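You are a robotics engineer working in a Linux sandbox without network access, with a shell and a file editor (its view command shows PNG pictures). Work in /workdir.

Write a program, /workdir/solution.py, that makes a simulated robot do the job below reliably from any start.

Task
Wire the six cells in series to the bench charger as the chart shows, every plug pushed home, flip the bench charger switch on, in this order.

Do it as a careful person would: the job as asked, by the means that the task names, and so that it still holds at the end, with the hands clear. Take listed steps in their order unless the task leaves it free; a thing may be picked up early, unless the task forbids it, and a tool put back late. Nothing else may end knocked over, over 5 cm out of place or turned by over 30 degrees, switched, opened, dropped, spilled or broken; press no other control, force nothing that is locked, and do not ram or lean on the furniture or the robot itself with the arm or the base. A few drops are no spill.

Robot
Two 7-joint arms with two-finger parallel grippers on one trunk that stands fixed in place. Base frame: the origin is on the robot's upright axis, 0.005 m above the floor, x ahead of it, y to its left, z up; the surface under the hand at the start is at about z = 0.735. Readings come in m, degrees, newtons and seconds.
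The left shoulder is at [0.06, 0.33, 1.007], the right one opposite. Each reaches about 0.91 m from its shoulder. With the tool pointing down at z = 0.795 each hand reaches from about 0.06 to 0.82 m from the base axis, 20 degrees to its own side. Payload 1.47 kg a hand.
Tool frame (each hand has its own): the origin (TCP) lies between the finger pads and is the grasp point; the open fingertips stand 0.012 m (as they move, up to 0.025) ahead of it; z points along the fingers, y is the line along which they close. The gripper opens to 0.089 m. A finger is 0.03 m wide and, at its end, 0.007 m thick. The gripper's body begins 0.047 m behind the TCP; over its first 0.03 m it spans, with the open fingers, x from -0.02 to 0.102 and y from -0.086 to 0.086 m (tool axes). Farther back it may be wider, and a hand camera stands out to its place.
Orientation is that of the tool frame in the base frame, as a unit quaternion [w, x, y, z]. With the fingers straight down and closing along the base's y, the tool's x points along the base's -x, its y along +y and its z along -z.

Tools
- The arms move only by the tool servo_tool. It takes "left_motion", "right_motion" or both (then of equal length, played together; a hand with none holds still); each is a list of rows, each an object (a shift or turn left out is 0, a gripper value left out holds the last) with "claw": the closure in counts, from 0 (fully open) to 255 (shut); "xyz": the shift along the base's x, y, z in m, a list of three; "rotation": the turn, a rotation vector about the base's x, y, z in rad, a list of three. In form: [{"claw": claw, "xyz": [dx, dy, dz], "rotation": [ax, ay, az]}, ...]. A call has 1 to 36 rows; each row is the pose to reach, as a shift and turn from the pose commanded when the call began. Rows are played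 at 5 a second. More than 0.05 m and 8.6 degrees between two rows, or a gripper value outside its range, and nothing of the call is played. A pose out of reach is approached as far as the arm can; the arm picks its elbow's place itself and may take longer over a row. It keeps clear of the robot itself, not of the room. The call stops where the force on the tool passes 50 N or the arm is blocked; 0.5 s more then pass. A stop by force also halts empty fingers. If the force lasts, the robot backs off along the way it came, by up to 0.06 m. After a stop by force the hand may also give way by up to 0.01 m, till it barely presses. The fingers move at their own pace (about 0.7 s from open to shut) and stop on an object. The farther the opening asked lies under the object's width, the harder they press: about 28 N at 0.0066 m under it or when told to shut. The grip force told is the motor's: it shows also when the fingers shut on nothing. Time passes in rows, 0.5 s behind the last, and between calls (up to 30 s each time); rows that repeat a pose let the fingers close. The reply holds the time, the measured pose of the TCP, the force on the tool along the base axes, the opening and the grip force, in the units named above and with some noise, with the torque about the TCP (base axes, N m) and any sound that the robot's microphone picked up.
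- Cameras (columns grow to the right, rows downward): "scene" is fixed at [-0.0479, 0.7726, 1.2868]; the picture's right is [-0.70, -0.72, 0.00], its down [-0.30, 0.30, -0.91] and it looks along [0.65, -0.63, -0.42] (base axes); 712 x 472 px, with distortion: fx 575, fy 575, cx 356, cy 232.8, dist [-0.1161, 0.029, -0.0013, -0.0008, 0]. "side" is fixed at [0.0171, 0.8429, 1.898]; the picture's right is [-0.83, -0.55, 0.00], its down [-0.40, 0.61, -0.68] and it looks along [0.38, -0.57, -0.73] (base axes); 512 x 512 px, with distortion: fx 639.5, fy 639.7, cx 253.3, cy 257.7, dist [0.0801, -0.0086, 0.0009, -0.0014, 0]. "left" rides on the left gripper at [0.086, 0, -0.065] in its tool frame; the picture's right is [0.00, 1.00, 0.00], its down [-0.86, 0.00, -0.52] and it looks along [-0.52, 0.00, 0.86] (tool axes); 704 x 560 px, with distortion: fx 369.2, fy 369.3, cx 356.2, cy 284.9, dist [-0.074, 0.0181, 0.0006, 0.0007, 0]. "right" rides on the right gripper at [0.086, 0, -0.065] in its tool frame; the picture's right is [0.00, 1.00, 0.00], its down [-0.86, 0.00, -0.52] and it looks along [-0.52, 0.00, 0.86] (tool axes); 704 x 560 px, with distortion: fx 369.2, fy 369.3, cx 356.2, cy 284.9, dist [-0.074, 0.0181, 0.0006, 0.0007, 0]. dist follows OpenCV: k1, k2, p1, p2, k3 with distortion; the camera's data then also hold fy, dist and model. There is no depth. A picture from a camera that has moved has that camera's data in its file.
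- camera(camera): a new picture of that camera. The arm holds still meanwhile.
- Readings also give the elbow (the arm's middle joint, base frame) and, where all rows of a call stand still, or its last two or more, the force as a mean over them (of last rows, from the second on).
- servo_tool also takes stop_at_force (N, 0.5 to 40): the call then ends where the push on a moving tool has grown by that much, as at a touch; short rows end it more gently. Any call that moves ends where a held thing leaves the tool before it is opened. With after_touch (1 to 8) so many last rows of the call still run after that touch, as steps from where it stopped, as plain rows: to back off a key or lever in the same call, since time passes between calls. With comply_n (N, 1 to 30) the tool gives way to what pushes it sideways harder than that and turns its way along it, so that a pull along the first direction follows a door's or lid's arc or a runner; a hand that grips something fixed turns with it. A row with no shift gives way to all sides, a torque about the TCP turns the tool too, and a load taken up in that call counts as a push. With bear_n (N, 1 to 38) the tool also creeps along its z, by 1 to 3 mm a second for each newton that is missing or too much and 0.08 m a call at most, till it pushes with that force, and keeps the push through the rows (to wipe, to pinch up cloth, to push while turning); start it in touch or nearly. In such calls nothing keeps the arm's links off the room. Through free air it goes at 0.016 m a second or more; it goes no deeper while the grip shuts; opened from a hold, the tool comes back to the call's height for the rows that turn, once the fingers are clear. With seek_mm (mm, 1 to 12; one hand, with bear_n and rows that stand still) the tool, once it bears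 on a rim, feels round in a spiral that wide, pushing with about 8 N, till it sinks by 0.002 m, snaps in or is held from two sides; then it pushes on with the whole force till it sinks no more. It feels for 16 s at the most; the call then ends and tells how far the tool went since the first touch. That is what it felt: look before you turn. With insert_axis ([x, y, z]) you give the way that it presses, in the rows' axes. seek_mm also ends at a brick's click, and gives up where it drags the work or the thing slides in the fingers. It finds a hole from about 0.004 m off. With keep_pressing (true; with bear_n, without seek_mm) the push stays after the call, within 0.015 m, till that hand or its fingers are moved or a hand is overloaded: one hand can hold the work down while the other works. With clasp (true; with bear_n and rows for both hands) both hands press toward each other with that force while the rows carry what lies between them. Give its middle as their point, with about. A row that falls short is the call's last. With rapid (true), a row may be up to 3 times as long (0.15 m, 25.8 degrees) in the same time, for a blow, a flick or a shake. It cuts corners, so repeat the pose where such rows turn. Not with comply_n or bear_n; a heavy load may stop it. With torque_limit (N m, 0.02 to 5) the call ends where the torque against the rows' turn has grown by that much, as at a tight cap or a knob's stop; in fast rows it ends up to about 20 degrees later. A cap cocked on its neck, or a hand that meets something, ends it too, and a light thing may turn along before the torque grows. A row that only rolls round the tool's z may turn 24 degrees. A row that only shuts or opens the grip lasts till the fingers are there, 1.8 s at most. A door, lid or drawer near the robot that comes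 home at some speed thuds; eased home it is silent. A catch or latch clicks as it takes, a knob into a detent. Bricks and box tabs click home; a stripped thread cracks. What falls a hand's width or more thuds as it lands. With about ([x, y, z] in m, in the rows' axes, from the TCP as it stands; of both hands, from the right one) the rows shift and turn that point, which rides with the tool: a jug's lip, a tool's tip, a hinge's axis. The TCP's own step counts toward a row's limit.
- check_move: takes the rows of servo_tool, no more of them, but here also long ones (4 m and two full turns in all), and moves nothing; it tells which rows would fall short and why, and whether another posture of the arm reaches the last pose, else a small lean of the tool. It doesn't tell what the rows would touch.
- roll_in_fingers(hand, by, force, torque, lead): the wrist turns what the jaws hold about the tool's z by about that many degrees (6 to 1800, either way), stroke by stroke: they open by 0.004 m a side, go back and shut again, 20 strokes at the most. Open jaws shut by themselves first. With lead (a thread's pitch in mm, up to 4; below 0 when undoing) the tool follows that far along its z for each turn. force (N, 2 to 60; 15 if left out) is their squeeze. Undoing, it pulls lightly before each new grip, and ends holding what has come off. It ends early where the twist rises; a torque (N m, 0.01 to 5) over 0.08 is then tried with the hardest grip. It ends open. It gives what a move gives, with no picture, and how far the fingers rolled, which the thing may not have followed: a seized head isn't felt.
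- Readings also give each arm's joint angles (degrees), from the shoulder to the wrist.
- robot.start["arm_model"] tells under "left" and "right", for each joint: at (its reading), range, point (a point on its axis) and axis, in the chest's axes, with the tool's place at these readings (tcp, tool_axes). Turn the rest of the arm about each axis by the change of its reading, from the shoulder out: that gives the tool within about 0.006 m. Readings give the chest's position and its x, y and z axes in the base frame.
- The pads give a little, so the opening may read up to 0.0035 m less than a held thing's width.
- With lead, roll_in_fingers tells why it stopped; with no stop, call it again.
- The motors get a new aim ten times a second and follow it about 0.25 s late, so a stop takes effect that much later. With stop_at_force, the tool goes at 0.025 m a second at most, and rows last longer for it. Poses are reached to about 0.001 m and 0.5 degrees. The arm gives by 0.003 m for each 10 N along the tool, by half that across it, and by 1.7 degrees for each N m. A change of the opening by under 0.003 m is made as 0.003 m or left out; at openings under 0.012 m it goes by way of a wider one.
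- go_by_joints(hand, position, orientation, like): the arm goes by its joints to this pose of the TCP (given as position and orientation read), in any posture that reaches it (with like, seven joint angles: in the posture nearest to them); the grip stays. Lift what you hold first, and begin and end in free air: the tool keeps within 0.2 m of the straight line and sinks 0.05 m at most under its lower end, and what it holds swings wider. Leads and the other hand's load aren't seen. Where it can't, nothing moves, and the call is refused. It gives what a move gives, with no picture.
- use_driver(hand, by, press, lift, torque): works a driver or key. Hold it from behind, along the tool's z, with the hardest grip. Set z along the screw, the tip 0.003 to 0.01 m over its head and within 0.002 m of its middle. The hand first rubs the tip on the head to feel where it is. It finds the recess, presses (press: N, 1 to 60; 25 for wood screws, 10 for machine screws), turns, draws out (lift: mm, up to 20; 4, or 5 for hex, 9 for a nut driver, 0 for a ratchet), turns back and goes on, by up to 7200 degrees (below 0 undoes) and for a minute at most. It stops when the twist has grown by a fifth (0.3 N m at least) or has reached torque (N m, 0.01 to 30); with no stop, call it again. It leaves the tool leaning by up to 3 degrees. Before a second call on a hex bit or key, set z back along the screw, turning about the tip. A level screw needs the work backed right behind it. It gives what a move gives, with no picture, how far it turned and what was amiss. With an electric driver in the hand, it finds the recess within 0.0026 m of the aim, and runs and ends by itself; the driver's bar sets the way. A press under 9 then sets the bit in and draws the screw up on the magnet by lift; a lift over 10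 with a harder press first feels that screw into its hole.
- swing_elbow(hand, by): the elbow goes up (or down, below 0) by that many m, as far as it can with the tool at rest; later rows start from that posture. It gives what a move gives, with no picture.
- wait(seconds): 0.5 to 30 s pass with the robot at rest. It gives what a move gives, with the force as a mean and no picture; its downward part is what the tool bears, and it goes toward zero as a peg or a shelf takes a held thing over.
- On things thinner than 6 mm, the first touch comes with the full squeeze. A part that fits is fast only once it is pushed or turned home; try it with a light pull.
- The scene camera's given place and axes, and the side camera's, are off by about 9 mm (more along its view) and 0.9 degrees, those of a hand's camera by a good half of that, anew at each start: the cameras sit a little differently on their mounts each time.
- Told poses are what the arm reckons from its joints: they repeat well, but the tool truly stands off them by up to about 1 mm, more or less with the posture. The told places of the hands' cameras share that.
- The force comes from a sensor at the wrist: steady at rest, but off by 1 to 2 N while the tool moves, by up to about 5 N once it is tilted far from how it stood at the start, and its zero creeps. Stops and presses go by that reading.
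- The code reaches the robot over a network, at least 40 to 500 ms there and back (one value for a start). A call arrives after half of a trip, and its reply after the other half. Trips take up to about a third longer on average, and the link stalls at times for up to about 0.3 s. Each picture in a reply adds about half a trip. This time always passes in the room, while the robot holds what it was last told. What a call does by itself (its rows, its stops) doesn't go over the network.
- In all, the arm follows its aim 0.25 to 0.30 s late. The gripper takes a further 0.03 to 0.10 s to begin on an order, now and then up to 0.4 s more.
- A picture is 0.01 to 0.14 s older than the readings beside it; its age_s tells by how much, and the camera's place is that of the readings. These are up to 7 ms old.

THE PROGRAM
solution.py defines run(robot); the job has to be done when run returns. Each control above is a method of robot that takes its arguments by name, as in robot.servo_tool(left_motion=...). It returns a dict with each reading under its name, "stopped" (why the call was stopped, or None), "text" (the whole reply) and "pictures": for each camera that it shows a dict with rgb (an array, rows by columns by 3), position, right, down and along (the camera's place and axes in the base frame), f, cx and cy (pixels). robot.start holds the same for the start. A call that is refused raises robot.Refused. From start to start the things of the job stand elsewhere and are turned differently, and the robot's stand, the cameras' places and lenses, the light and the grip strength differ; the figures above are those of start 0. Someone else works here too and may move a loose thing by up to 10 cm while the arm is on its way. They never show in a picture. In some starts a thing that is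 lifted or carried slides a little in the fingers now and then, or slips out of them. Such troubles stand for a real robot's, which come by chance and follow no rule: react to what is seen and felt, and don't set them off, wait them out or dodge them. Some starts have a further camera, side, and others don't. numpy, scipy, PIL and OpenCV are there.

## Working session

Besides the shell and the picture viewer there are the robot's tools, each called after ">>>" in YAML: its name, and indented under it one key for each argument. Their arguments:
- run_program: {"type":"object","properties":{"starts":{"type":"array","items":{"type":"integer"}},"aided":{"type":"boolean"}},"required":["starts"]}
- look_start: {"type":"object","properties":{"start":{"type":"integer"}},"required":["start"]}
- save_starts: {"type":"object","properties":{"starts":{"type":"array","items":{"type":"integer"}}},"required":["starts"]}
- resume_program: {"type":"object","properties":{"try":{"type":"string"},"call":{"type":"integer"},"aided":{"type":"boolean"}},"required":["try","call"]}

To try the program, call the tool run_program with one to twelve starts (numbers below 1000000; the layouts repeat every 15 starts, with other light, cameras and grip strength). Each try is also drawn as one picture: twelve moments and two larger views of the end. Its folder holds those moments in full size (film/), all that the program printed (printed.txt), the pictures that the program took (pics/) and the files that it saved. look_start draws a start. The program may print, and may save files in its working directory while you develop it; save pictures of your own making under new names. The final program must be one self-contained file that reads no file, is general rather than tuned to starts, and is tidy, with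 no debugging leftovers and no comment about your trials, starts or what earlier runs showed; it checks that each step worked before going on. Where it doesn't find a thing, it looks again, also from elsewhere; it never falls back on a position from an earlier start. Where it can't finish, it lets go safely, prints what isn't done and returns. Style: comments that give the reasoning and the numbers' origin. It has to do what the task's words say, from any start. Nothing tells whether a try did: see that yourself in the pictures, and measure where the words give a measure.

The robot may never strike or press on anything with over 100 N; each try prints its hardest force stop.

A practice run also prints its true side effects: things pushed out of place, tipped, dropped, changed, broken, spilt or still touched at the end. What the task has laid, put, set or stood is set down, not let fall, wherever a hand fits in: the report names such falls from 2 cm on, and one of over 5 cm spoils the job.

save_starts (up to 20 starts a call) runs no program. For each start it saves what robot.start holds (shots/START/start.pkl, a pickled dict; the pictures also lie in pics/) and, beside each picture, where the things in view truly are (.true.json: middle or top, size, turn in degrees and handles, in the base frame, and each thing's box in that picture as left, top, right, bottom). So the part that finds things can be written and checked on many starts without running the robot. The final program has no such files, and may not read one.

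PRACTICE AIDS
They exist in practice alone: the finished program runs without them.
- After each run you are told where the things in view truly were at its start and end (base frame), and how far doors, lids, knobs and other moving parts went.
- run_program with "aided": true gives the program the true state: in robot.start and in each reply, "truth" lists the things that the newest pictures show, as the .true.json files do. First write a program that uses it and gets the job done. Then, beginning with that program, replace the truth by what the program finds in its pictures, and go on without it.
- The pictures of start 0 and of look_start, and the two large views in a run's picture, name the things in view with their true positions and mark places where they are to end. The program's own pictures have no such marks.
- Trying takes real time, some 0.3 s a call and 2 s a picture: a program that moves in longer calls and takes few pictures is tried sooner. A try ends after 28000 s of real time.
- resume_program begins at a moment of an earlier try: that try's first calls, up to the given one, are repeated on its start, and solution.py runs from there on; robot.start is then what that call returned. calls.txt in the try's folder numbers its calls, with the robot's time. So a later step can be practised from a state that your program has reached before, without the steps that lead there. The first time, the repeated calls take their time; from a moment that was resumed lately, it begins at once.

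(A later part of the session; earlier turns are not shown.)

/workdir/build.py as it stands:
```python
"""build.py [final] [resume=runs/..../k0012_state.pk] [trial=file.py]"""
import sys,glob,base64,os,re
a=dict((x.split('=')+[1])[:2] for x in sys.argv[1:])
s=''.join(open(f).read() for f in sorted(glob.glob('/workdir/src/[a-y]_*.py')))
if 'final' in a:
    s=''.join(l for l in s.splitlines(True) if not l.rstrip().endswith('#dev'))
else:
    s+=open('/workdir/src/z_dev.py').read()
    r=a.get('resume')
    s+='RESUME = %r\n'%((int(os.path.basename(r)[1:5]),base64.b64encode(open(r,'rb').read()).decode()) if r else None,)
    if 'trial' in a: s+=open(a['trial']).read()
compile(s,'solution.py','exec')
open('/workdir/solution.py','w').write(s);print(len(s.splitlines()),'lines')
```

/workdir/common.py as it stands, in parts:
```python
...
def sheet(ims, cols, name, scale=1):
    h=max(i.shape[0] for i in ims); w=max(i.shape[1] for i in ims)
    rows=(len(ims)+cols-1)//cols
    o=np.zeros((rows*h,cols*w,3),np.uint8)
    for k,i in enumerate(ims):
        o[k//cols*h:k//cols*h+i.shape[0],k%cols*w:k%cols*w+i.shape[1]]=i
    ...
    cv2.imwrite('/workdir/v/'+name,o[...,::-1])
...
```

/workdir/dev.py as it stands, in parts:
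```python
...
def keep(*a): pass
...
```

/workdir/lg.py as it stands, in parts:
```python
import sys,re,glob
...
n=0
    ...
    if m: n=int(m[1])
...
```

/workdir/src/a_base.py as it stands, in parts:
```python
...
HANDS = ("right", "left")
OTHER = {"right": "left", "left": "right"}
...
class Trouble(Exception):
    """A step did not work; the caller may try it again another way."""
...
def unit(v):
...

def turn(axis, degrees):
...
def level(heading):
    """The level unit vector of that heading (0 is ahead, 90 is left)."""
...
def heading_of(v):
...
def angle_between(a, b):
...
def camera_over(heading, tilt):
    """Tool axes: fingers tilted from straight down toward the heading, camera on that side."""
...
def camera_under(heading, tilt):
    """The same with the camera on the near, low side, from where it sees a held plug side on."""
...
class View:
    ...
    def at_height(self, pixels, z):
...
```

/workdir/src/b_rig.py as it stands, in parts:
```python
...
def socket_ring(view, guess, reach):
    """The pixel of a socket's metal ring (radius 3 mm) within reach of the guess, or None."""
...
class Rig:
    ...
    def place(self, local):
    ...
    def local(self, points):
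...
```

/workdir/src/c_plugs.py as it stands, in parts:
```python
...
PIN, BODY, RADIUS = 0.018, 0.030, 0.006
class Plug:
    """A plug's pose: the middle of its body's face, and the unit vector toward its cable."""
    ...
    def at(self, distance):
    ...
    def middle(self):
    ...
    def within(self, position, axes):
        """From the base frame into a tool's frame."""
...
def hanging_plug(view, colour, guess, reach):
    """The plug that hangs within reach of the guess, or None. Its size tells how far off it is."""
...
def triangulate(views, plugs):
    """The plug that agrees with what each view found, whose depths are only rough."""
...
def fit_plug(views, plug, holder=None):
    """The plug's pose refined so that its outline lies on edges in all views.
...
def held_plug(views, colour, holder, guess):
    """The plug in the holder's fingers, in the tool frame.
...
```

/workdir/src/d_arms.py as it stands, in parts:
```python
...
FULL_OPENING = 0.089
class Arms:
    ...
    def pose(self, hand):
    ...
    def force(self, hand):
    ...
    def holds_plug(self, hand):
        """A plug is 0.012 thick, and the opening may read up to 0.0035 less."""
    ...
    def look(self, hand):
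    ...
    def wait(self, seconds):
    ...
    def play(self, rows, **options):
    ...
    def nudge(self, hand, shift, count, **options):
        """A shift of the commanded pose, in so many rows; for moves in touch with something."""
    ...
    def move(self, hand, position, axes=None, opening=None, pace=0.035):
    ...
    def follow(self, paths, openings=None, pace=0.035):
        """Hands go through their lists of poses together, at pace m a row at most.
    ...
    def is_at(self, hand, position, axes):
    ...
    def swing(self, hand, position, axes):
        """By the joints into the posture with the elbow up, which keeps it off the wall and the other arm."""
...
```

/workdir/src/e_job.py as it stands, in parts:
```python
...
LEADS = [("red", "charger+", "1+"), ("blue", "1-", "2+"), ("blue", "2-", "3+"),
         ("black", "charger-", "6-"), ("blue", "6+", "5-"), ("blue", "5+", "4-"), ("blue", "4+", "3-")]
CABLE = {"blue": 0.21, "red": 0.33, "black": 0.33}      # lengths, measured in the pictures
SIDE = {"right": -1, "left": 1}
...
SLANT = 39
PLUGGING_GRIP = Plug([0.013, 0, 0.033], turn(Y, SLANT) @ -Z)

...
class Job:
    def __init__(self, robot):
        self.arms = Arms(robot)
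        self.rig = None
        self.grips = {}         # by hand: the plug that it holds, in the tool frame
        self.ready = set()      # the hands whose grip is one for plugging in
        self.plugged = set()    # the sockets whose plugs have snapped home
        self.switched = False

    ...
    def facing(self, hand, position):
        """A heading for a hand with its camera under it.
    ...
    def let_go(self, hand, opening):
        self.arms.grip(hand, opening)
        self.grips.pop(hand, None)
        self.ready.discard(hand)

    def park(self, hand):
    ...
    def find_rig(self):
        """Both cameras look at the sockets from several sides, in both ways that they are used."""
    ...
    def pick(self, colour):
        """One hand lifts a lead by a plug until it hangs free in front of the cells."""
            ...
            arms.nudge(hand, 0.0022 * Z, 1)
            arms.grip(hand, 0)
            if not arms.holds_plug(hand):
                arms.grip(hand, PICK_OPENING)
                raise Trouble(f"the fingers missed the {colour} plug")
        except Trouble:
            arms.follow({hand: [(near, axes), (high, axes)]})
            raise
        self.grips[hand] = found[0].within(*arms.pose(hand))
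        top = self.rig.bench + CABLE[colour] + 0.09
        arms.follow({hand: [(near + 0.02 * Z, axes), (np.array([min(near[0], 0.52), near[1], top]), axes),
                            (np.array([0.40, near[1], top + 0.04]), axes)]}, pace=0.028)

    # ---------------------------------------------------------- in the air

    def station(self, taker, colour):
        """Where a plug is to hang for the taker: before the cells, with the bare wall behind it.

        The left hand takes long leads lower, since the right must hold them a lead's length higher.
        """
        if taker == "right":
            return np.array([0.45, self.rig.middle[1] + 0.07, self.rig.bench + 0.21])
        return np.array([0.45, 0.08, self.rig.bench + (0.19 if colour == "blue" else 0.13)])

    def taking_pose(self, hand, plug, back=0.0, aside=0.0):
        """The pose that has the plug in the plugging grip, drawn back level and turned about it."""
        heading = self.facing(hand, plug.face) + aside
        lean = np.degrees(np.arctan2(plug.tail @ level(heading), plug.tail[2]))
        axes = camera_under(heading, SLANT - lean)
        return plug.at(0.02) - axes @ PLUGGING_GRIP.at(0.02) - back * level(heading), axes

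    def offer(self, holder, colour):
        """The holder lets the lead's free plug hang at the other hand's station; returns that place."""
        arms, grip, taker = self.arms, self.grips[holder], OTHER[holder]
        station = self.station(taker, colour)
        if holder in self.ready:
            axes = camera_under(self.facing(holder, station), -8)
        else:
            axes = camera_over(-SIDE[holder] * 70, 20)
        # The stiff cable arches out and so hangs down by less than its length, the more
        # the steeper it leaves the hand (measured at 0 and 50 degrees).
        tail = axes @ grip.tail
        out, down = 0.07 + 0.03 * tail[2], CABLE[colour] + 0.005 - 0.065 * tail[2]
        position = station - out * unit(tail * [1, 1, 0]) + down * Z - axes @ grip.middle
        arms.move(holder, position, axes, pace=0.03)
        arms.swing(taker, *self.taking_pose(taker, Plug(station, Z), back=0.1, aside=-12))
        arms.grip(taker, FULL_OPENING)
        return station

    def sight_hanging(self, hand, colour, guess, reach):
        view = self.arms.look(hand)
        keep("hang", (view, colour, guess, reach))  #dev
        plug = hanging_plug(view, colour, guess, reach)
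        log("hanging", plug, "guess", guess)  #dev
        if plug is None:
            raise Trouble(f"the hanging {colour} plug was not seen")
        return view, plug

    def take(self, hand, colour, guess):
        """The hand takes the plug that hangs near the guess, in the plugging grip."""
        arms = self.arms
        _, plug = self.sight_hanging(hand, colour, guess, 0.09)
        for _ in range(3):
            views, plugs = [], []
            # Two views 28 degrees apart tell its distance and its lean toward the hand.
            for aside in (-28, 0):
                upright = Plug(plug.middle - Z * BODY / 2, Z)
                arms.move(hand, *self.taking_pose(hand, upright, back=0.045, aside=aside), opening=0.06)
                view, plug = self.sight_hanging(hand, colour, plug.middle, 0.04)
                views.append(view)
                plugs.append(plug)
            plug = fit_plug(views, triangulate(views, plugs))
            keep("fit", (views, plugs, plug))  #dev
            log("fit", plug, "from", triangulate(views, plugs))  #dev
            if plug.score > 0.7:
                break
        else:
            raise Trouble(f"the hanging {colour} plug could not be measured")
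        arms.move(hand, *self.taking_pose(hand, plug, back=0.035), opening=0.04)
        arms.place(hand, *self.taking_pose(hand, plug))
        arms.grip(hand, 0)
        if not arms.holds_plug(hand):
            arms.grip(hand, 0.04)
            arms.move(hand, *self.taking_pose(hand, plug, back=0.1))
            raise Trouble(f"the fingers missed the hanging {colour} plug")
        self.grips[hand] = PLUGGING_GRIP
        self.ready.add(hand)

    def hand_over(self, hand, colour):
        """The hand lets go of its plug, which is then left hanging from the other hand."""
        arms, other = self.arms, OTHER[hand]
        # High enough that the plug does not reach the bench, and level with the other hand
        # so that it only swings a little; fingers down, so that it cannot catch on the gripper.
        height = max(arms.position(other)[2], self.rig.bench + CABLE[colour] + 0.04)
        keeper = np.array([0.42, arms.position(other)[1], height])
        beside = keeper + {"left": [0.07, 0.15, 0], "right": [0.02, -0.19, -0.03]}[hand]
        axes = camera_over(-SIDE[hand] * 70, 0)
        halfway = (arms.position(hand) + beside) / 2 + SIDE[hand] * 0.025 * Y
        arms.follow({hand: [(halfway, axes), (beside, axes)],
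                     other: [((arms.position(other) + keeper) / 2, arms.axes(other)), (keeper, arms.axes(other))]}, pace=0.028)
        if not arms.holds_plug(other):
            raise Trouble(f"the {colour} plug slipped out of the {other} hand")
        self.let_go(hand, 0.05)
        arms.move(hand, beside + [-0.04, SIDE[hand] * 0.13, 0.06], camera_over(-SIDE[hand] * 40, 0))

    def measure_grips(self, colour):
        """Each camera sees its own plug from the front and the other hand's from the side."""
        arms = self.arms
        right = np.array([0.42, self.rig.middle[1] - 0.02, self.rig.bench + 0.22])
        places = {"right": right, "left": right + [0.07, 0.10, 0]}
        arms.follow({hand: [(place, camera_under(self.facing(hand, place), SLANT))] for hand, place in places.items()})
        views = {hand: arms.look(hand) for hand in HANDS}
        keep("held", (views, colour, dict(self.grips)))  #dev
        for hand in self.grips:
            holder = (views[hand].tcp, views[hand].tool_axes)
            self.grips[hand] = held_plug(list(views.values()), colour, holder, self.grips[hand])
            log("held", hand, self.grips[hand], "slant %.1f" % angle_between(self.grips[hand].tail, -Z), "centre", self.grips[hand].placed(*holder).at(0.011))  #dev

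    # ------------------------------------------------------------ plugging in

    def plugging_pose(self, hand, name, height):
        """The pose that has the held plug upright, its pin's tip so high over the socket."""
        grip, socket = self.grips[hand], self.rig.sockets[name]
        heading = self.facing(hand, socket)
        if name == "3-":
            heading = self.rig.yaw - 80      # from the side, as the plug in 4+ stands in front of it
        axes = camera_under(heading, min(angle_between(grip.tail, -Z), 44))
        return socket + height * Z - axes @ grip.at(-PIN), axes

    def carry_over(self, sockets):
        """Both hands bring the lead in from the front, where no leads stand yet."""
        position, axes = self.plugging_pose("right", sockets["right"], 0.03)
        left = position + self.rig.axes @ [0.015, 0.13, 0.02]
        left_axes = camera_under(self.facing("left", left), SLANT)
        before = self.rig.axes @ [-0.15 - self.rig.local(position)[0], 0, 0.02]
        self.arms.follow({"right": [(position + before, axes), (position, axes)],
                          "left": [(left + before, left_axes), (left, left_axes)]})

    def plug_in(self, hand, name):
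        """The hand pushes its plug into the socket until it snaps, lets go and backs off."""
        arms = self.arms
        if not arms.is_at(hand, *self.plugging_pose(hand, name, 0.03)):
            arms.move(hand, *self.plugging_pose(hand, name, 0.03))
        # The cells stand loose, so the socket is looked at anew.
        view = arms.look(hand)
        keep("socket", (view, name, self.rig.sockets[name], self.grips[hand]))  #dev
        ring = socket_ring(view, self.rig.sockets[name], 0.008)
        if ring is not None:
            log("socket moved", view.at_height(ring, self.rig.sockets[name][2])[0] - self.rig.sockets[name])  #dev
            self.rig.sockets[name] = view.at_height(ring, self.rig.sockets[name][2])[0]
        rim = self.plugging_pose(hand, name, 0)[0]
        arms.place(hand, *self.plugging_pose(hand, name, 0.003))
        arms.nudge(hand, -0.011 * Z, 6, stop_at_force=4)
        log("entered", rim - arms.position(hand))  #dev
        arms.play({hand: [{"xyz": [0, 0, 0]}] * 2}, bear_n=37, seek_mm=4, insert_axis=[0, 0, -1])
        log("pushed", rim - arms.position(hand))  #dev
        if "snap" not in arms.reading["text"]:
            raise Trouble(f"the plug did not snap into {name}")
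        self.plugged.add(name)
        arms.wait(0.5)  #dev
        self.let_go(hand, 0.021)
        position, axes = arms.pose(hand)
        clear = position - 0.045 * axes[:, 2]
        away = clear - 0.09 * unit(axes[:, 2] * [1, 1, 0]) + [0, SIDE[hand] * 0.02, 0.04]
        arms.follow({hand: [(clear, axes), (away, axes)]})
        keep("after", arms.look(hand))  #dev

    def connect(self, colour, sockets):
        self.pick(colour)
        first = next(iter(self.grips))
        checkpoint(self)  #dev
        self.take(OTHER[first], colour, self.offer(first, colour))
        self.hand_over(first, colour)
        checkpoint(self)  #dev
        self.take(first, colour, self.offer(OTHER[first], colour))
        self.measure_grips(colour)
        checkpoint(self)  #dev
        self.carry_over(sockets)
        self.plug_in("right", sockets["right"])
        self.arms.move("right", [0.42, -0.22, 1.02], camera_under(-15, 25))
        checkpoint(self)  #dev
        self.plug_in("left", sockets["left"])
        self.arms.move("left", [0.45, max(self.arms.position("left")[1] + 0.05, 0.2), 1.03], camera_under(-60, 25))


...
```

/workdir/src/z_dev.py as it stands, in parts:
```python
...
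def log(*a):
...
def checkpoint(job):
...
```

View /workdir/v/a.png

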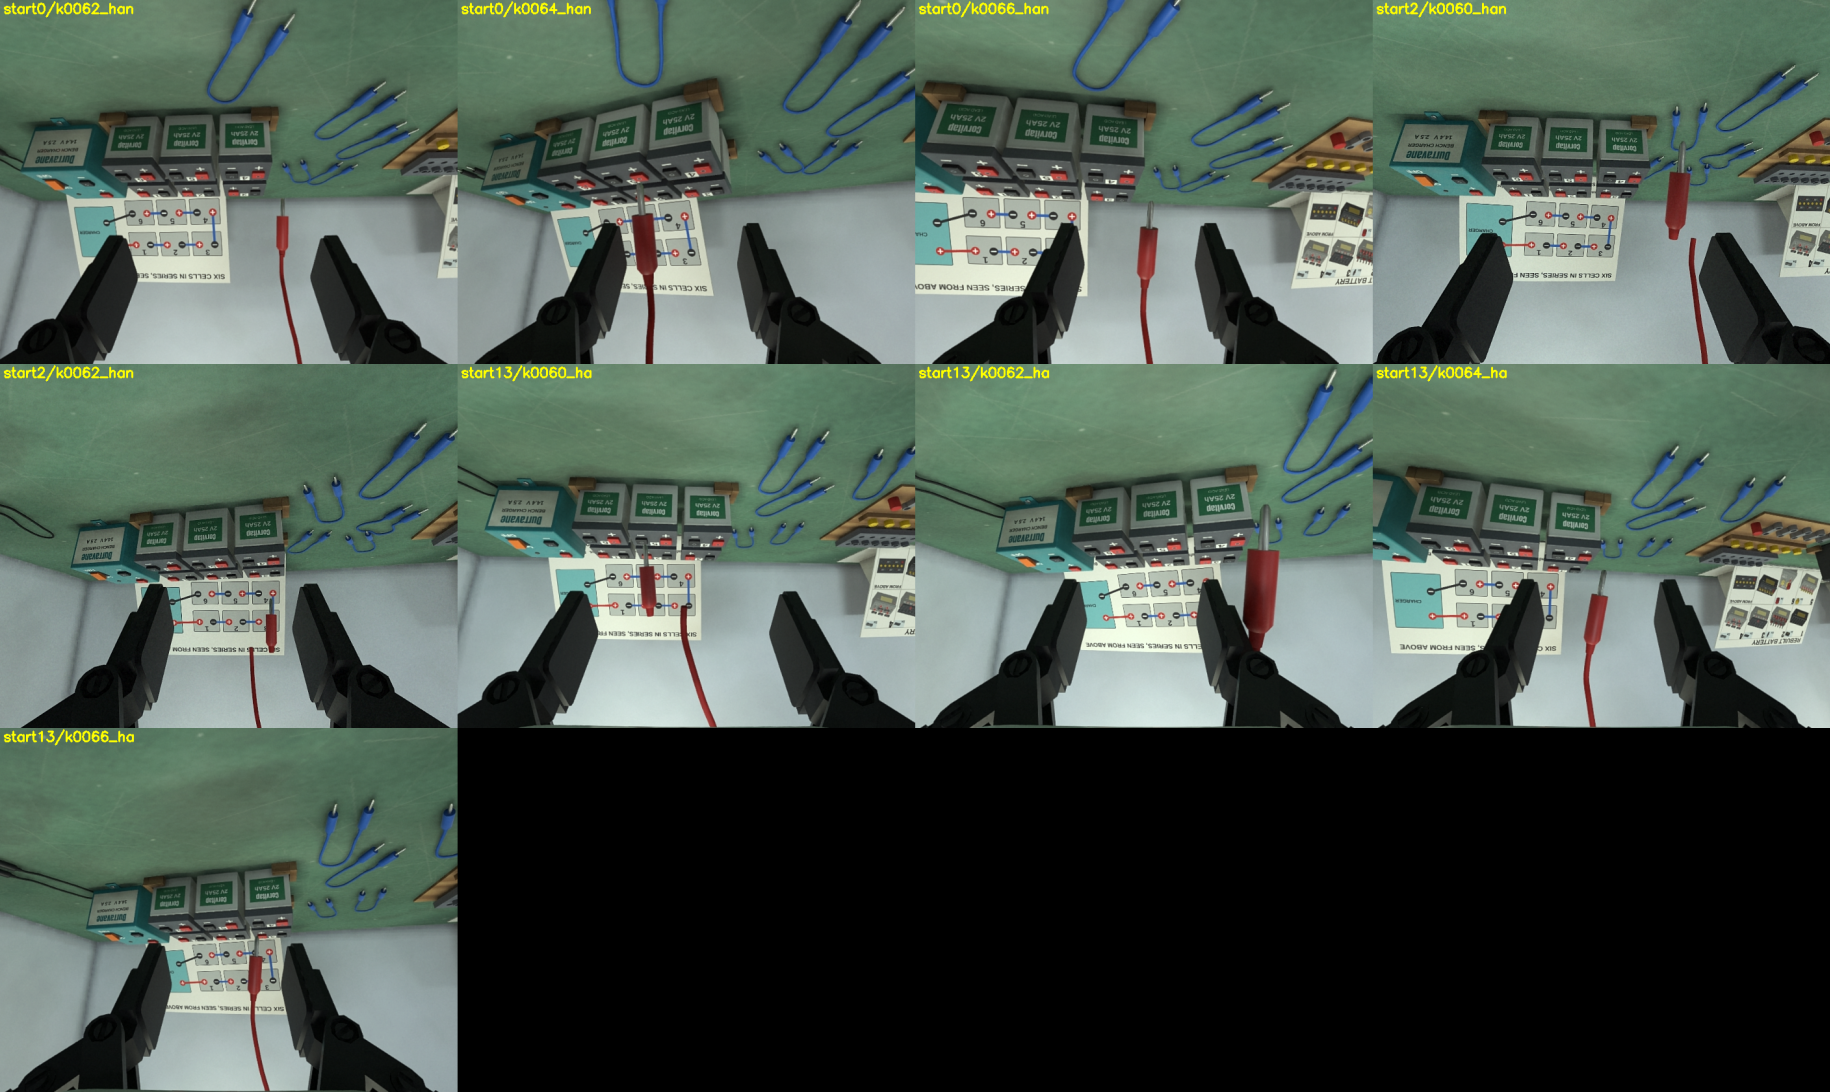

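```bash
cd /workdir && ls runs/009_start7/film runs/009_start2/film | head -30; for s in 0 2 7; do python lg.py 9 $s 30 60 | grep -E "close|fit|rig"; done; python lg.py 9 2 52 62 cj; python lg.py 9 0 56 72 cj | head -20; python - <<'E'
from dev import *
I=[]
for s,ks in ((7,(6,7,8,9)),(2,(8,9,10,11))):
    F=sorted(glob.glob(f'runs/009_start{s}/film/*.png'))
    for k in ks:
        o=cv2.imread(F[k])[...,::-1].copy();cv2.putText(o,F[k][9:],(5,20),0,0.7,(255,255,0),2);I.append(o)
sheet(I,4,'a.png',0.7)
E
```

```text
runs/009_start2/film:
00_0s.png
01_7s.png
02_21s.png
03_28s.png
04_36s.png
05_51s.png
06_58s.png
07_74s.png
08_80s.png
09_85s.png
10_99s.png
11_102s.png

runs/009_start7/film:
00_0s.png
01_16s.png
02_28s.png
03_35s.png
04_49s.png
05_65s.png
06_77s.png
07_88s.png
08_101s.png
09_108s.png
10_124s.png
11_134s.png
[32 53] rig [0.6265 0.0969 0.8318] 0.11932659326195875 0.7357583584285126 [(array([-0.0048,  0.0067, -0.0003,  0.0019,  0.003 , -0.0045]), array([1.    , 1.0727, 1.044 ])), (array([-0.0037,  0.0051, -0.0091, -0.0099,  0.0015,  0.0044]), array([1.1282, 1.18  , 1.1176]))]
[37 66] close [Plug([ 0.442  -0.236   0.7418], [ 0.998 -0.07   0.   ], 0.95)]
[52 97] fit Plug([0.442  0.0721 0.8433], [0.038 0.025 0.999], 0.98) from Plug([0.4424 0.0746 0.8425], [0. 0. 1.], 0.00)
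[32 44] rig [0.6472 0.0618 0.8455] -6.158980070513259 0.7494950129480737 [(array([-0.0026,  0.0033,  0.0008, -0.0047, -0.0012,  0.001 ]), array([0.898 , 0.9365, 0.8796])), (array([-0.001 , -0.0033, -0.0024, -0.005 , -0.0042,  0.0049]), array([0.9462, 0.9833, 0.9406]))]
[37 56] close [Plug([ 0.547  -0.2912  0.7555], [0.998 0.07  0.   ], 0.97)]
[50 80] fit Plug([0.448  0.0765 0.8606], [0.027 0.04  0.999], 0.96) from Plug([0.4489 0.0761 0.8592], [0. 0. 1.], 0.00)
[32 42] rig [ 0.637  -0.0024  0.8423] -2.158271129177099 0.7462971733931083 [(array([ 0.0014, -0.0059, -0.003 , -0.0031,  0.0016, -0.0106]), array([0.967 , 1.0351, 1.0106])), (array([-0.0052,  0.0046, -0.0028, -0.0078,  0.0038,  0.0007]), array([0.8   , 0.8939, 0.9135]))]
[37 53] close [Plug([ 0.542  -0.3699  0.7523], [0.999 0.035 0.   ], 0.96)]
[50 77] fit Plug([0.4423 0.0714 0.8533], [0.032 0.03  0.999], 0.94) from Plug([0.4431 0.072  0.8527], [0. 0. 1.], 0.00)
[52 84]   . servo  2s | L [0.4436,0.0876,0.8939] F[-0.4,0.6,0.1] op 0.0400/0 J[19,-8,10,148,80,23,75] e[0.06,0.32,1.3]
[53 86]   . servo  3s | L [0.4435,0.0877,0.8939] F[-0.4,0.4,0.1] op 0.0116/28 J[19,-8,10,148,80,23,75] e[0.06,0.32,1.3]
[54 89]   . servo  11s | R [0.4403,-0.1026,1.0903] F[0.0,-0.5,-0.2] op 0.0108/28 J[23,-7,8,104,1,82,-40] e[0.07,-0.32,1.3] | L [0.4198,0.0879,1.1197] F[0.2,0.0,-0.3] op 0.0116/28 J[9,-33,12,135,43,53,118] e[-0.06,0.34,1.28]
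[55 90]   . servo  3s | R [0.4403,-0.1024,1.0893] F[0.1,-0.2,-0.1] op 0.0496/0 J[23,-7,8,104,1,82,-40] e[0.07,-0.32,1.3]
[56 93]   . servo  6s | R [0.4002,-0.2321,1.1503] F[0.4,-0.1,0.0] op 0.0496/0 J[14,-22,1,108,0,94,-24] e[0.0,-0.34,1.3]
[57 96]   . servo  7s | L [0.4084,0.2042,1.2709] F[-0.3,0.1,0.0] op 0.0116/28 J[1,0,22,63,-6,124,141] e[0.11,0.31,1.3]
[58 98]   . go_by  5s | R [0.339,0.1354,0.9925] F[0.2,-3.3,-0.6] op 0.0496/0 J[70,6,1,114,-46,58,-82] e[0.09,-0.25,1.29]
[59 99]   . servo  3s | R [0.3402,0.136,0.9938] F[0.3,-3.0,-0.9] op 0.0888/0 J[70,6,2,114,-46,58,-82] e[0.09,-0.25,1.29]
[60 99] hanging Plug([0.3775 0.1824 0.9319], [-0.007 -0.208  0.978], 0.95) guess [0.45   0.1318 0.9595]
[61 102]   . servo  5s | R [0.324,0.1964,0.9647] F[0.1,-3.2,-1.7] op 0.0596/0 J[75,25,3,91,-42,74,-69] e[0.1,-0.16,1.25]
[62 102] hanging None guess [0.3774 0.1793 0.9465]
[62 102] Traceback (most recent call last):
  File "solution.py", line 1122, in run
    (globals().get("trial") or _run)(_Robot(robot))
    ~~~~~~~~~~~~~~~~~~~~~~~~~~~~~~~~^^^^^^^^^^^^^^^
  File "solution.py", line 1070, in run
    job.connect(colour, {"right": right, "left": left})
    ~~~~~~~~~~~^^^^^^^^^^^^^^^^^^^^^^^^^^^^^^^^^^^^^^^^
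  File "solution.py", line 1054, in connect
    self.take(first, colour, self.offer(OTHER[first], colour))
    ~~~~~~~~~^^^^^^^^^^^^^^^^^^^^^^^^^^^^^^^^^^^^^^^^^^^^^^^^^
  File "solution.py", line 948, in take
    view, plug = self.sight_hanging(hand, colour, plug.middle, 0.04)
                 ~~~~~~~~~~~~~~~~~~^^^^^^^^^^^^^^^^^^^^^^^^^^^^^^^^^
  File "solution.py", line 935, in sight_hanging
    raise Trouble(f"the hanging {colour} plug was not seen")
<run_path>.Trouble: the hanging red plug was not seen

[56 108]   . servo  9s | R [0.4398,-0.1079,1.0757] F[-0.4,-0.3,0.0] op 0.0120/28 J[24,-8,6,107,1,80,-41] e[0.07,-0.32,1.3] | L [0.4201,0.0824,1.1061] F[0.2,0.3,0.6] op 0.0120/28 J[10,-32,12,135,42,52,118] e[-0.05,0.34,1.28]
[57 109]   . servo  4s | R [0.4398,-0.1078,1.0757] F[-0.2,0.1,0.3] op 0.0496/0 J[24,-8,6,107,1,80,-40] e[0.07,-0.32,1.3]
[58 112]   . servo  6s | R [0.4003,-0.2378,1.1359] F[0.1,-0.2,-0.3] op 0.0496/0 J[15,-22,0,111,0,91,-25] e[-0.0,-0.35,1.3]
[59 115]   . servo  7s | L [0.408,0.2394,1.2574] F[0.3,-0.2,-0.7] op 0.0120/28 J[-1,-6,18,73,-4,119,134] e[0.08,0.31,1.3]
[60 118]   . go_by  6s | R [0.3394,0.1708,0.9791] F[0.8,-0.5,-0.5] op 0.0496/0 J[72,13,2,107,-46,59,-80] e[0.1,-0.22,1.28]
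[61 119]   . servo  4s | R [0.3392,0.1709,0.9798] F[0.9,-0.2,0.2] op 0.0884/0 J[71,13,2,107,-46,59,-80] e[0.09,-0.22,1.28]
[62 119] hanging Plug([0.4726 0.2224 0.922 ], [-0.005 -0.104  0.995], 0.95) guess [0.45   0.1669 0.9458]
[63 123]   . servo  6s | R [0.4201,0.2378,0.9558] F[0.8,-0.3,0.0] op 0.0596/0 J[70,40,-1,70,-40,73,-80] e[0.14,-0.12,1.2]
[64 123] hanging Plug([0.4421 0.2053 0.9194], [0.034 0.099 0.995], 0.91) guess [0.4725 0.2208 0.9369]
[65 126]   . servo  4s | R [0.3877,0.1974,0.9531] F[0.7,-0.4,-0.4] op 0.0596/0 J[64,17,2,107,-50,44,-90] e[0.12,-0.21,1.27]
[66 126] hanging Plug([0.457  0.2157 0.9189], [ 0.016 -0.103  0.995], 0.96) guess [0.4426 0.2068 0.9343]
[66 126] fit Plug([0.4312 0.2103 0.9222], [ 0.363 -0.021  0.931], 0.96) from Plug([0.4314 0.211  0.9213], [ 0.308 -0.048  0.95 ], 0.00)
[67 129]   . servo  4s | R [0.3986,0.2028,0.9577] F[0.2,-0.7,-0.1] op 0.0397/0 J[54,24,9,91,-22,56,-117] e[0.15,-0.19,1.25]
[68 131]   . servo  4s | R [0.4333,0.2089,0.9573] F[0.7,-0.2,-0.1] op 0.0397/0 J[54,28,6,85,-20,57,-121] e[0.16,-0.18,1.24]
[69 133]   . servo  4s | R [0.4333,0.2089,0.9571] F[0.6,-0.3,-0.1] op 0.0000/23 J[54,28,6,85,-20,57,-121] e[0.16,-0.18,1.24]
[70 135]   . servo  4s | R [0.4333,0.2089,0.9571] F[0.6,-0.2,-0.2] op 0.0399/0 J[54,28,6,85,-20,57,-121] e[0.16,-0.18,1.24]
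[71 137]   . servo  5s | R [0.335,0.1912,0.9575] F[0.9,-0.3,-0.2] op 0.0399/0 J[59,16,9,101,-22,54,-111] e[0.12,-0.21,1.27]
[71 137] Traceback (most recent call last):
  File "solution.py", line 1122, in run
    (globals().get("trial") or _run)(_Robot(robot))
```

View /workdir/v/a.png

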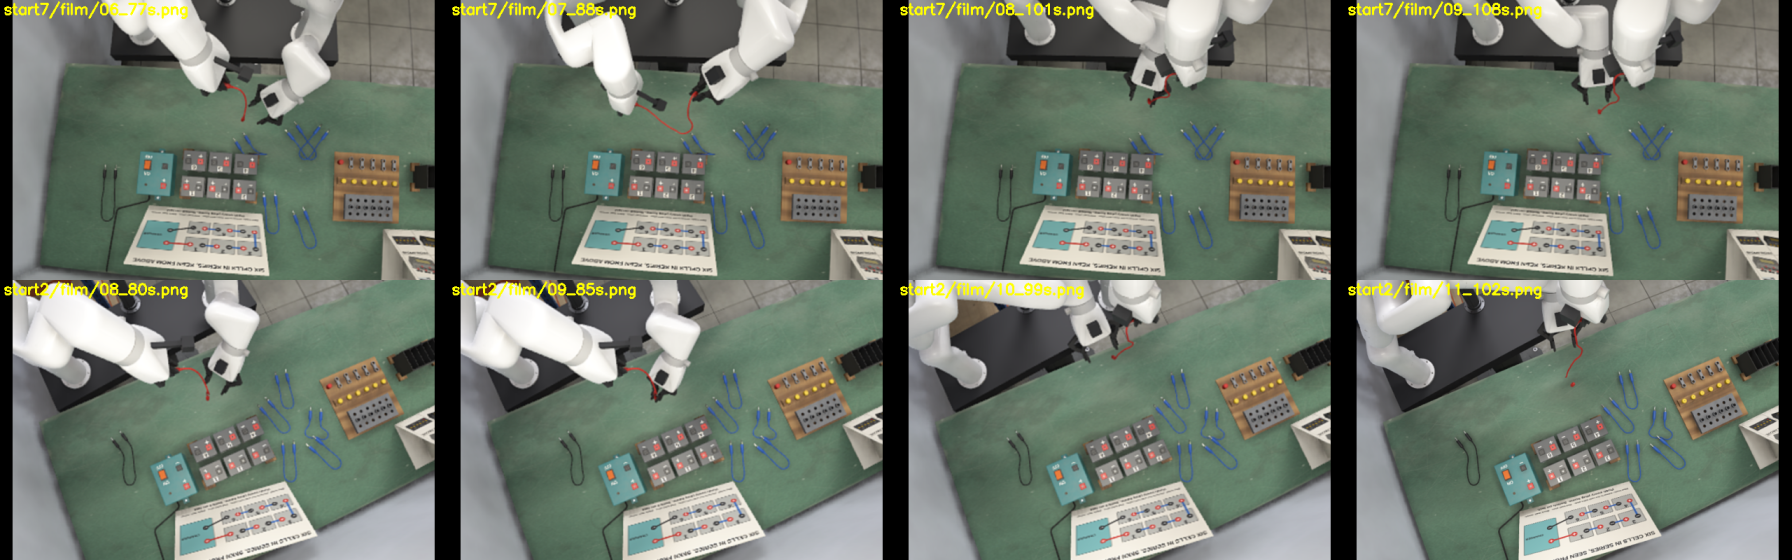

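```bash
cd /workdir && python - <<'E'
s=open('src/e_job.py').read()
a=s.index("    # ---------------------------------------------------------- in the air")
s=s[:a]+'''    # ---------------------------------------------------------- in the air

    def station(self, taker, colour):
        """Where a plug is to hang for the taker, in the free strip before the cells.

        The left hand takes long leads lower, since the right must hold them a lead's length higher.
        """
        if taker == "right":
            return np.array([0.44, 0.05, self.rig.bench + 0.21])
        return np.array([0.44, 0.07, self.rig.bench + (0.19 if colour == "blue" else 0.13)])

    def taking_pose(self, hand, plug, back=0.0, aside=0.0):
        """The pose that has the plug in the plugging grip, drawn back level and turned about it."""
        heading = self.facing(hand, plug.face) + aside
        lean = np.degrees(np.arctan2(plug.tail @ level(heading), plug.tail[2]))
        axes = camera_under(heading, max(SLANT - lean, 32))
        return plug.at(0.02) - axes @ PLUGGING_GRIP.at(0.02) - back * level(heading), axes

    def offer(self, holder, colour):
        """The holder lets the lead's free plug hang at the other hand's station; returns that place."""
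        arms, grip, taker = self.arms, self.grips[holder], OTHER[holder]
        station = self.station(taker, colour)
        if holder == self.picker:
            axes = camera_over(-SIDE[holder] * 70, 20)
        else:
            axes = camera_under(self.facing(holder, station) - 15, -8)
        # The stiff cable arches out, and hangs down the less the steeper it leaves the hand
        # (measured where it leaves level and 45 degrees upward).
        tail = axes @ grip.tail
        out, down = 0.07 - 0.04 * tail[2], CABLE[colour] + 0.008 - 0.065 * tail[2]
        position = station - out * unit(tail * [1, 1, 0]) + down * Z - axes @ grip.middle
        arms.move(holder, position, axes, pace=0.025)
        arms.swing(taker, *self.taking_pose(taker, Plug(station, Z), back=0.1, aside=-12))
        arms.grip(taker, FULL_OPENING)
        return station

    def sight_hanging(self, hand, colour, guess, reach):
        view = self.arms.look(hand)
        keep("hang", (view, colour, guess, reach))  #dev
        plug = hanging_plug(view, colour, guess, reach)
        log("hanging", plug, "guess", guess)  #dev
        self.check_grips()
        return view, plug

    def await_rest(self, hand, colour, guess):
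        """The hanging plug, once two pictures in a row show it in the same direction."""
        sights = []
        # Uneven pauses, lest they keep time with the swing.
        for pause in (0.5, 2.3, 2.6, 2.9, 3.2, 2.4, 2.7, 3.0, 3.3, 2.5):
            view, plug = self.sight_hanging(hand, colour, guess, 0.1)
            sights.append(plug.middle - view.position if plug else None)
            if plug and len(sights) > 1 and sights[-2] is not None and angle_between(*sights[-2:]) < 0.6:
                return plug
            self.arms.wait(pause)
        raise Trouble(f"no {colour} plug was seen hanging at rest")

    def measure_hanging(self, hand, colour, plug):
        """The plug's exact pose: two near views 28 degrees apart tell its distance and its lean."""
        views, plugs = [], []
        for aside in (-28, 0):
            upright = Plug(plug.middle - Z * BODY / 2, Z)
            self.arms.move(hand, *self.taking_pose(hand, upright, back=0.05, aside=aside), opening=0.07)
            view, plug = self.sight_hanging(hand, colour, plug.middle, 0.04)
            if plug is None:
                raise Trouble(f"the hanging {colour} plug went out of sight")
            views.append(view)
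            plugs.append(plug)
        plug = fit_plug(views, triangulate(views, plugs))
        keep("fit", (views, plugs, plug))  #dev
        log("fit", plug, "from", triangulate(views, plugs))  #dev
        if plug.score < 0.7 or plug.tail[2] < 0.8:
            raise Trouble(f"the hanging {colour} plug could not be measured")
        return plug

    def take(self, hand, colour):
        """The hand takes the plug that hangs from the other hand, in the plugging grip."""
        arms, holder = self.arms, OTHER[hand]
        guess = self.offer(holder, colour)
        plug = self.measure_hanging(hand, colour, self.await_rest(hand, colour, guess))
        heading = self.facing(hand, plug.face)
        if plug.tail @ level(heading) > np.sin(np.radians(11)):
            # The cable keeps some of a bend. If that makes the plug lean away, the gripper's
            # back would push the cable, so the holder turns the lean to the side.
            lean = (heading_of(plug.tail) - heading + 180) % 360 - 180
            spin = turn(Z, 90 - lean if lean > 55 else -90 - lean)
            log("spin", lean)  #dev
            arms.move(hand, *self.taking_pose(hand, Plug(plug.face, Z), back=0.1, aside=-12), opening=FULL_OPENING)
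            arms.move(holder, plug.face + spin @ (arms.position(holder) - plug.face), spin @ arms.axes(holder), pace=0.006)
            plug = self.measure_hanging(hand, colour, self.await_rest(hand, colour, plug.middle))
        arms.move(hand, *self.taking_pose(hand, plug, back=0.035), opening=0.04)
        arms.move(hand, *self.taking_pose(hand, plug), pace=0.015)
        arms.grip(hand, 0)
        if not arms.holds_plug(hand):
            raise Trouble(f"the fingers missed the hanging {colour} plug")
        self.grips[hand] = PLUGGING_GRIP

    def hand_over(self, hand, colour):
        """The hand lets go of its plug, which is then left hanging from the other hand."""
        arms, other = self.arms, OTHER[hand]
        # High enough that the plug does not reach the bench. It is let go a little beside where
        # it will hang, so that it swings little, and with the fingers down, so that it falls clear.
        keeper = np.array([0.42, arms.position(other)[1], self.rig.bench + CABLE[colour] + 0.04])
        beside = keeper + {"left": [0.07, 0.15, 0], "right": [0.0, -0.16, 0]}[hand] + (0.21 - CABLE[colour]) * Z
        axes = camera_over(-SIDE[hand] * 70, 0) if hand == self.picker else arms.axes(hand)
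        halfway = (arms.position(hand) + beside) / 2 + SIDE[hand] * 0.03 * Y
        arms.follow({hand: [(halfway, axes), (beside, axes)],
                     other: [((arms.position(other) + keeper) / 2, arms.axes(other)), (keeper, arms.axes(other))]}, pace=0.028)
        self.check_grips()
        self.let_go(hand, 0.05)
        arms.move(hand, beside + [-0.04, SIDE[hand] * 0.13, 0.04])

    def measure_grips(self, colour):
        """Each camera sees its own plug from the front and the other's from the side, against the bare wall."""
        arms = self.arms
        right = np.array([0.42, self.rig.middle[1] - 0.02, self.rig.bench + 0.22])
        places = {"right": right, "left": right + [0.07, 0.10, 0]}
        arms.follow({hand: [(place, camera_under(self.facing(hand, place), SLANT))] for hand, place in places.items()})
        self.check_grips()
        views = {hand: arms.look(hand) for hand in HANDS}
        keep("held", (views, colour, dict(self.grips)))  #dev
        for hand in HANDS:
            holder = (views[hand].tcp, views[hand].tool_axes)
            self.grips[hand] = held_plug(list(views.values()), colour, holder, self.grips[hand])
            log("held", hand, self.grips[hand], "slant %.1f" % angle_between(self.grips[hand].tail, -Z), "tip", self.grips[hand].at(-PIN))  #dev

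    def fit_to_plug(self, hand):
        """Whether the pads have enough of the plug, and fingers and camera will clear the socket."""
        grip = self.grips[hand]
        return (hand != self.picker and grip.score > 0.55 and 28 < angle_between(grip.tail, -Z) < 47
                and abs(grip.at(0.02)[0]) < 0.007 and 0.004 < ([0.014, 0, 0.024] - grip.face) @ grip.tail < 0.013)

    # ------------------------------------------------------------ plugging in

    def plugging_pose(self, hand, name, height):
        """The pose that has the held plug upright, its pin's tip so high over the socket."""
        grip, socket = self.grips[hand], self.rig.sockets[name]
        heading = self.facing(hand, socket)
        if name == "3-":
            heading = self.rig.yaw - 80      # from the side, as the plug in 4+ stands in front of it
        axes = camera_under(heading, min(angle_between(grip.tail, -Z), 44))
        return socket + height * Z - axes @ grip.at(-PIN), axes

    def carry_over(self, sockets):
        """Both hands bring the lead in from the front, where no leads stand yet."""
        position, axes = self.plugging_pose("right", sockets["right"], 0.03)
        left = position + self.rig.axes @ [0.015, 0.13, 0.015]
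        left_axes = camera_under(self.facing("left", left), SLANT)
        before = self.rig.axes @ [-0.15 - self.rig.local(position)[0], 0, 0.02]
        self.arms.follow({"right": [(position + before, axes), (position, axes)],
                          "left": [(left + before, left_axes), (left, left_axes)]})

    def plug_in(self, hand, name, colour):
        """The hand pushes its plug into the socket until it snaps, lets go and backs off."""
        arms = self.arms
        if not arms.is_at(hand, *self.plugging_pose(hand, name, 0.03)):
            arms.move(hand, *self.plugging_pose(hand, name, 0.03))
        self.check_grips()
        # The cells stand loose, so the socket is looked at anew.
        view = arms.look(hand)
        other = arms.look(OTHER[hand])  #dev
        keep("socket", (view, other, name, colour, self.rig.sockets[name], self.grips[hand]))  #dev
        again = held_plug([view, other], colour, (view.tcp, view.tool_axes), self.grips[hand])  #dev
        log("again", hand, again, "tip moved", again.at(-PIN) - self.grips[hand].at(-PIN))  #dev
        ring = socket_ring(view, self.rig.sockets[name], 0.008)
        if ring is not None:
            log("socket moved", name, view.at_height(ring, self.rig.sockets[name][2])[0] - self.rig.sockets[name])  #dev
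            self.rig.sockets[name] = view.at_height(ring, self.rig.sockets[name][2])[0]
        rim = self.plugging_pose(hand, name, 0)[0]
        arms.place(hand, *self.plugging_pose(hand, name, 0.003))
        arms.nudge(hand, -0.011 * Z, 6, stop_at_force=4)
        log("entered", rim - arms.position(hand), arms.force(hand))  #dev
        arms.play({hand: [{"xyz": [0, 0, 0]}] * 2}, bear_n=37, seek_mm=4, insert_axis=[0, 0, -1])
        log("pushed", rim - arms.position(hand))  #dev
        if "snap" not in arms.reading["text"]:
            raise RuntimeError(f"the plug did not snap into {name}")
        self.plugged.add(name)
        self.let_go(hand, 0.021)
        position, axes = arms.pose(hand)
        clear = position - 0.045 * axes[:, 2]
        away = clear - 0.11 * unit(axes[:, 2] * [1, 1, 0]) + [0, SIDE[hand] * 0.04, 0.025]
        arms.follow({hand: [(clear, axes), (away, axes)]})
        keep("after", arms.look(hand))  #dev

    # ----------------------------------------------------------- the switch

    def switch_on(self):
        """The edge of the shut fingers presses the rocker's far end, which is marked ON."""
        arms, rig = self.arms, self.rig
        rocker = rig.sockets["charger-"] + rig.axes @ [0, -0.061, 0]
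        axes = camera_over(rig.yaw + 20, 25)
        position = rocker + rig.axes @ [0.01, 0, 0] - axes @ [-0.014, 0, 0.025]
        arms.swing("right", position + [-0.08, -0.05, 0.16], axes)
        arms.move("right", position + 0.06 * Z, opening=0)
        keep("switch", (arms.look("right"), rig))  #dev
        arms.place("right", position + 0.012 * Z)
        for _ in range(12):
            arms.nudge("right", -0.005 * Z, 2)
            if "heard" in arms.reading["text"] or arms.force("right")[2] > 40:
                break
        keep("switch", (arms.look("right"), rig))  #dev
        arms.nudge("right", 0.06 * Z, 5)
        arms.move("right", position + 0.06 * Z)
        keep("switch", (arms.look("right"), rig))  #dev
        arms.move("right", position + [-0.08, -0.05, 0.16])

    # ------------------------------------------------------------ the whole

    def check_grips(self):
        lost = [hand for hand in self.grips if not self.arms.holds_plug(hand)]
        if lost:
            raise Trouble(f"the plug slipped out of the {lost[0]} hand")

    def withdraw(self, hand):
        """An empty hand backs off to its own side of the strip before the cells."""
        position, axes = self.arms.pose(hand)
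        side = SIDE[hand] * max(SIDE[hand] * position[1], 0.22)
        self.arms.move(hand, [0.43, side, max(position[2], self.rig.bench + 0.28)],
                       axes if hand == "left" or axes[0, 0] > 0 else camera_under(-15, 25))

    def regroup(self):
        """After a trouble: hands without a plug open and give way."""
        self.arms.wait(0.5)
        for hand in HANDS:
            if not (hand in self.grips and self.arms.holds_plug(hand)):
                self.let_go(hand, 0.04)
                position, axes = self.arms.pose(hand)
                self.arms.move(hand, position - 0.05 * axes[:, 2])
                self.withdraw(hand)

    def next_step(self, colour, sockets):
        """Does whatever comes next for this lead, from what the hands hold now."""
        if sockets["right"] in self.plugged:
            if "left" not in self.grips:
                raise RuntimeError("loose end")
            self.plug_in("left", sockets["left"], colour)
            for hand in HANDS:
                self.withdraw(hand)
        elif not self.grips:
            self.pick(colour)
        elif len(self.grips) == 1:
            self.take(OTHER[next(iter(self.grips))], colour)
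        elif unfit := [hand for hand in HANDS if not self.fit_to_plug(hand)]:
            self.hand_over(unfit[0], colour)
        else:
            self.measure_grips(colour)
            if all(self.fit_to_plug(hand) for hand in HANDS):
                self.carry_over(sockets)
                self.plug_in("right", sockets["right"], colour)

    def connect(self, colour, sockets):
        troubles = 0
        while not self.plugged.issuperset(sockets.values()):
            checkpoint(self)  #dev
            try:
                self.next_step(colour, sockets)
            except Trouble as trouble:
                log("TROUBLE", trouble)  #dev
                keep("trouble", [self.arms.look(hand) for hand in HANDS] + [self.arms.robot.camera(camera="scene")["pictures"]["scene"]["rgb"]])  #dev
                troubles += 1
                if troubles > 4:
                    raise
                self.regroup()


def run(robot):
    job = Job(robot)
    if job.rig is None:
        job.find_rig()
    for colour, right, left in LEADS:
        job.connect(colour, {"right": right, "left": left})
    job.switch_on()
    for hand in HANDS:
        job.park(hand)
'''
s=s.replace('''        self.ready = set()      # the hands whose grip is one for plugging in
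''','''        self.picker = None      # the hand that still holds its plug as it picked it up
''')
s=s.replace('''        self.ready.discard(hand)
''','''        if hand == self.picker:
            self.picker = None
''')
s=s.replace('''        self.grips[hand] = found[0].within(*arms.pose(hand))
''','''        self.grips[hand], self.picker = found[0].within(*arms.pose(hand)), hand
''')
s=s.replace("turn(Y, SLANT) @ -Z)","turn(Y, SLANT) @ -Z, score=1)")
open('src/e_job.py','w').write(s)
E
cat > tr_sw.py <<'E'
def trial(robot):
    job=Job(robot); job.withdraw("right"); job.switch_on()
E
ls runs/009_start13/*state*; python build.py resume=runs/009_start13/k0032_state.pk trial=tr_sw.py
```

```text
runs/009_start13/k0032_state.pk
runs/009_start13/k0042_state.pk
runs/009_start13/k0056_state.pk
runs/009_start13/k0074_state.pk
runs/009_start13/k0084_state.pk
runs/009_start13/k0094_state.pk
runs/009_start13/k0105_state.pk
runs/009_start13/k0119_state.pk
runs/009_start13/k0135_state.pk
runs/009_start13/k0147_state.pk
1224 lines
```

>>> resume_program:
  try: "009_start13"
  call: 32
  aided: true

```text
start 13: the program ran to its end; ended at 66 s after 14 calls; force stops 0; side effects: none; picture: runs/010_start13/film.png
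truly, at the start (base frame, m): blue lead middle [0.567, 0.195, 0.734]; blue plug middle [0.487, 0.224, 0.737], turned -95.0 degrees; blue plug middle [0.483, 0.182, 0.737], turned -95.0 degrees; blue lead middle [0.661, 0.219, 0.734]; blue plug middle [0.603, 0.281, 0.737], turned -122.0 degrees; blue plug middle [0.581, 0.245, 0.737], turned -122.0 degrees; blue lead middle [0.59, 0.371, 0.734]; blue plug middle [0.505, 0.367, 0.737], turned -73.0 degrees; blue plug middle [0.518, 0.327, 0.737], turned -73.0 degrees; blue lead middle [0.865, 0.192, 0.734]; blue plug middle [0.78, 0.194, 0.737], turned -77.0 degrees; blue plug middle [0.79, 0.153, 0.737], turned -77.0 degrees; blue lead middle [0.839, 0.287, 0.734]; blue plug middle [0.756, 0.305, 0.737], turned -87.0 degrees; blue plug middle [0.758, 0.263, 0.737], turned -87.0 degrees; red lead middle [0.548, -0.315, 0.736]
truly, at the end (base frame, m): blue lead middle [0.567, 0.195, 0.734]; blue plug middle [0.487, 0.224, 0.737], turned -95.0 degrees; blue plug middle [0.483, 0.182, 0.737], turned -95.0 degrees; blue lead middle [0.661, 0.219, 0.734]; blue plug middle [0.603, 0.281, 0.737], turned -122.0 degrees; blue plug middle [0.581, 0.245, 0.737], turned -122.0 degrees; blue lead middle [0.59, 0.371, 0.734]; blue plug middle [0.505, 0.367, 0.737], turned -73.0 degrees; blue plug middle [0.518, 0.327, 0.737], turned -73.0 degrees; blue lead middle [0.865, 0.192, 0.734]; blue plug middle [0.78, 0.194, 0.737], turned -77.0 degrees; blue plug middle [0.79, 0.153, 0.737], turned -77.0 degrees; blue lead middle [0.839, 0.287, 0.734]; blue plug middle [0.756, 0.305, 0.737], turned -87.0 degrees; blue plug middle [0.758, 0.263, 0.737], turned -87.0 degrees; red lead middle [0.548, -0.315, 0.736]
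calls 46 sim 65.9 real 54
```

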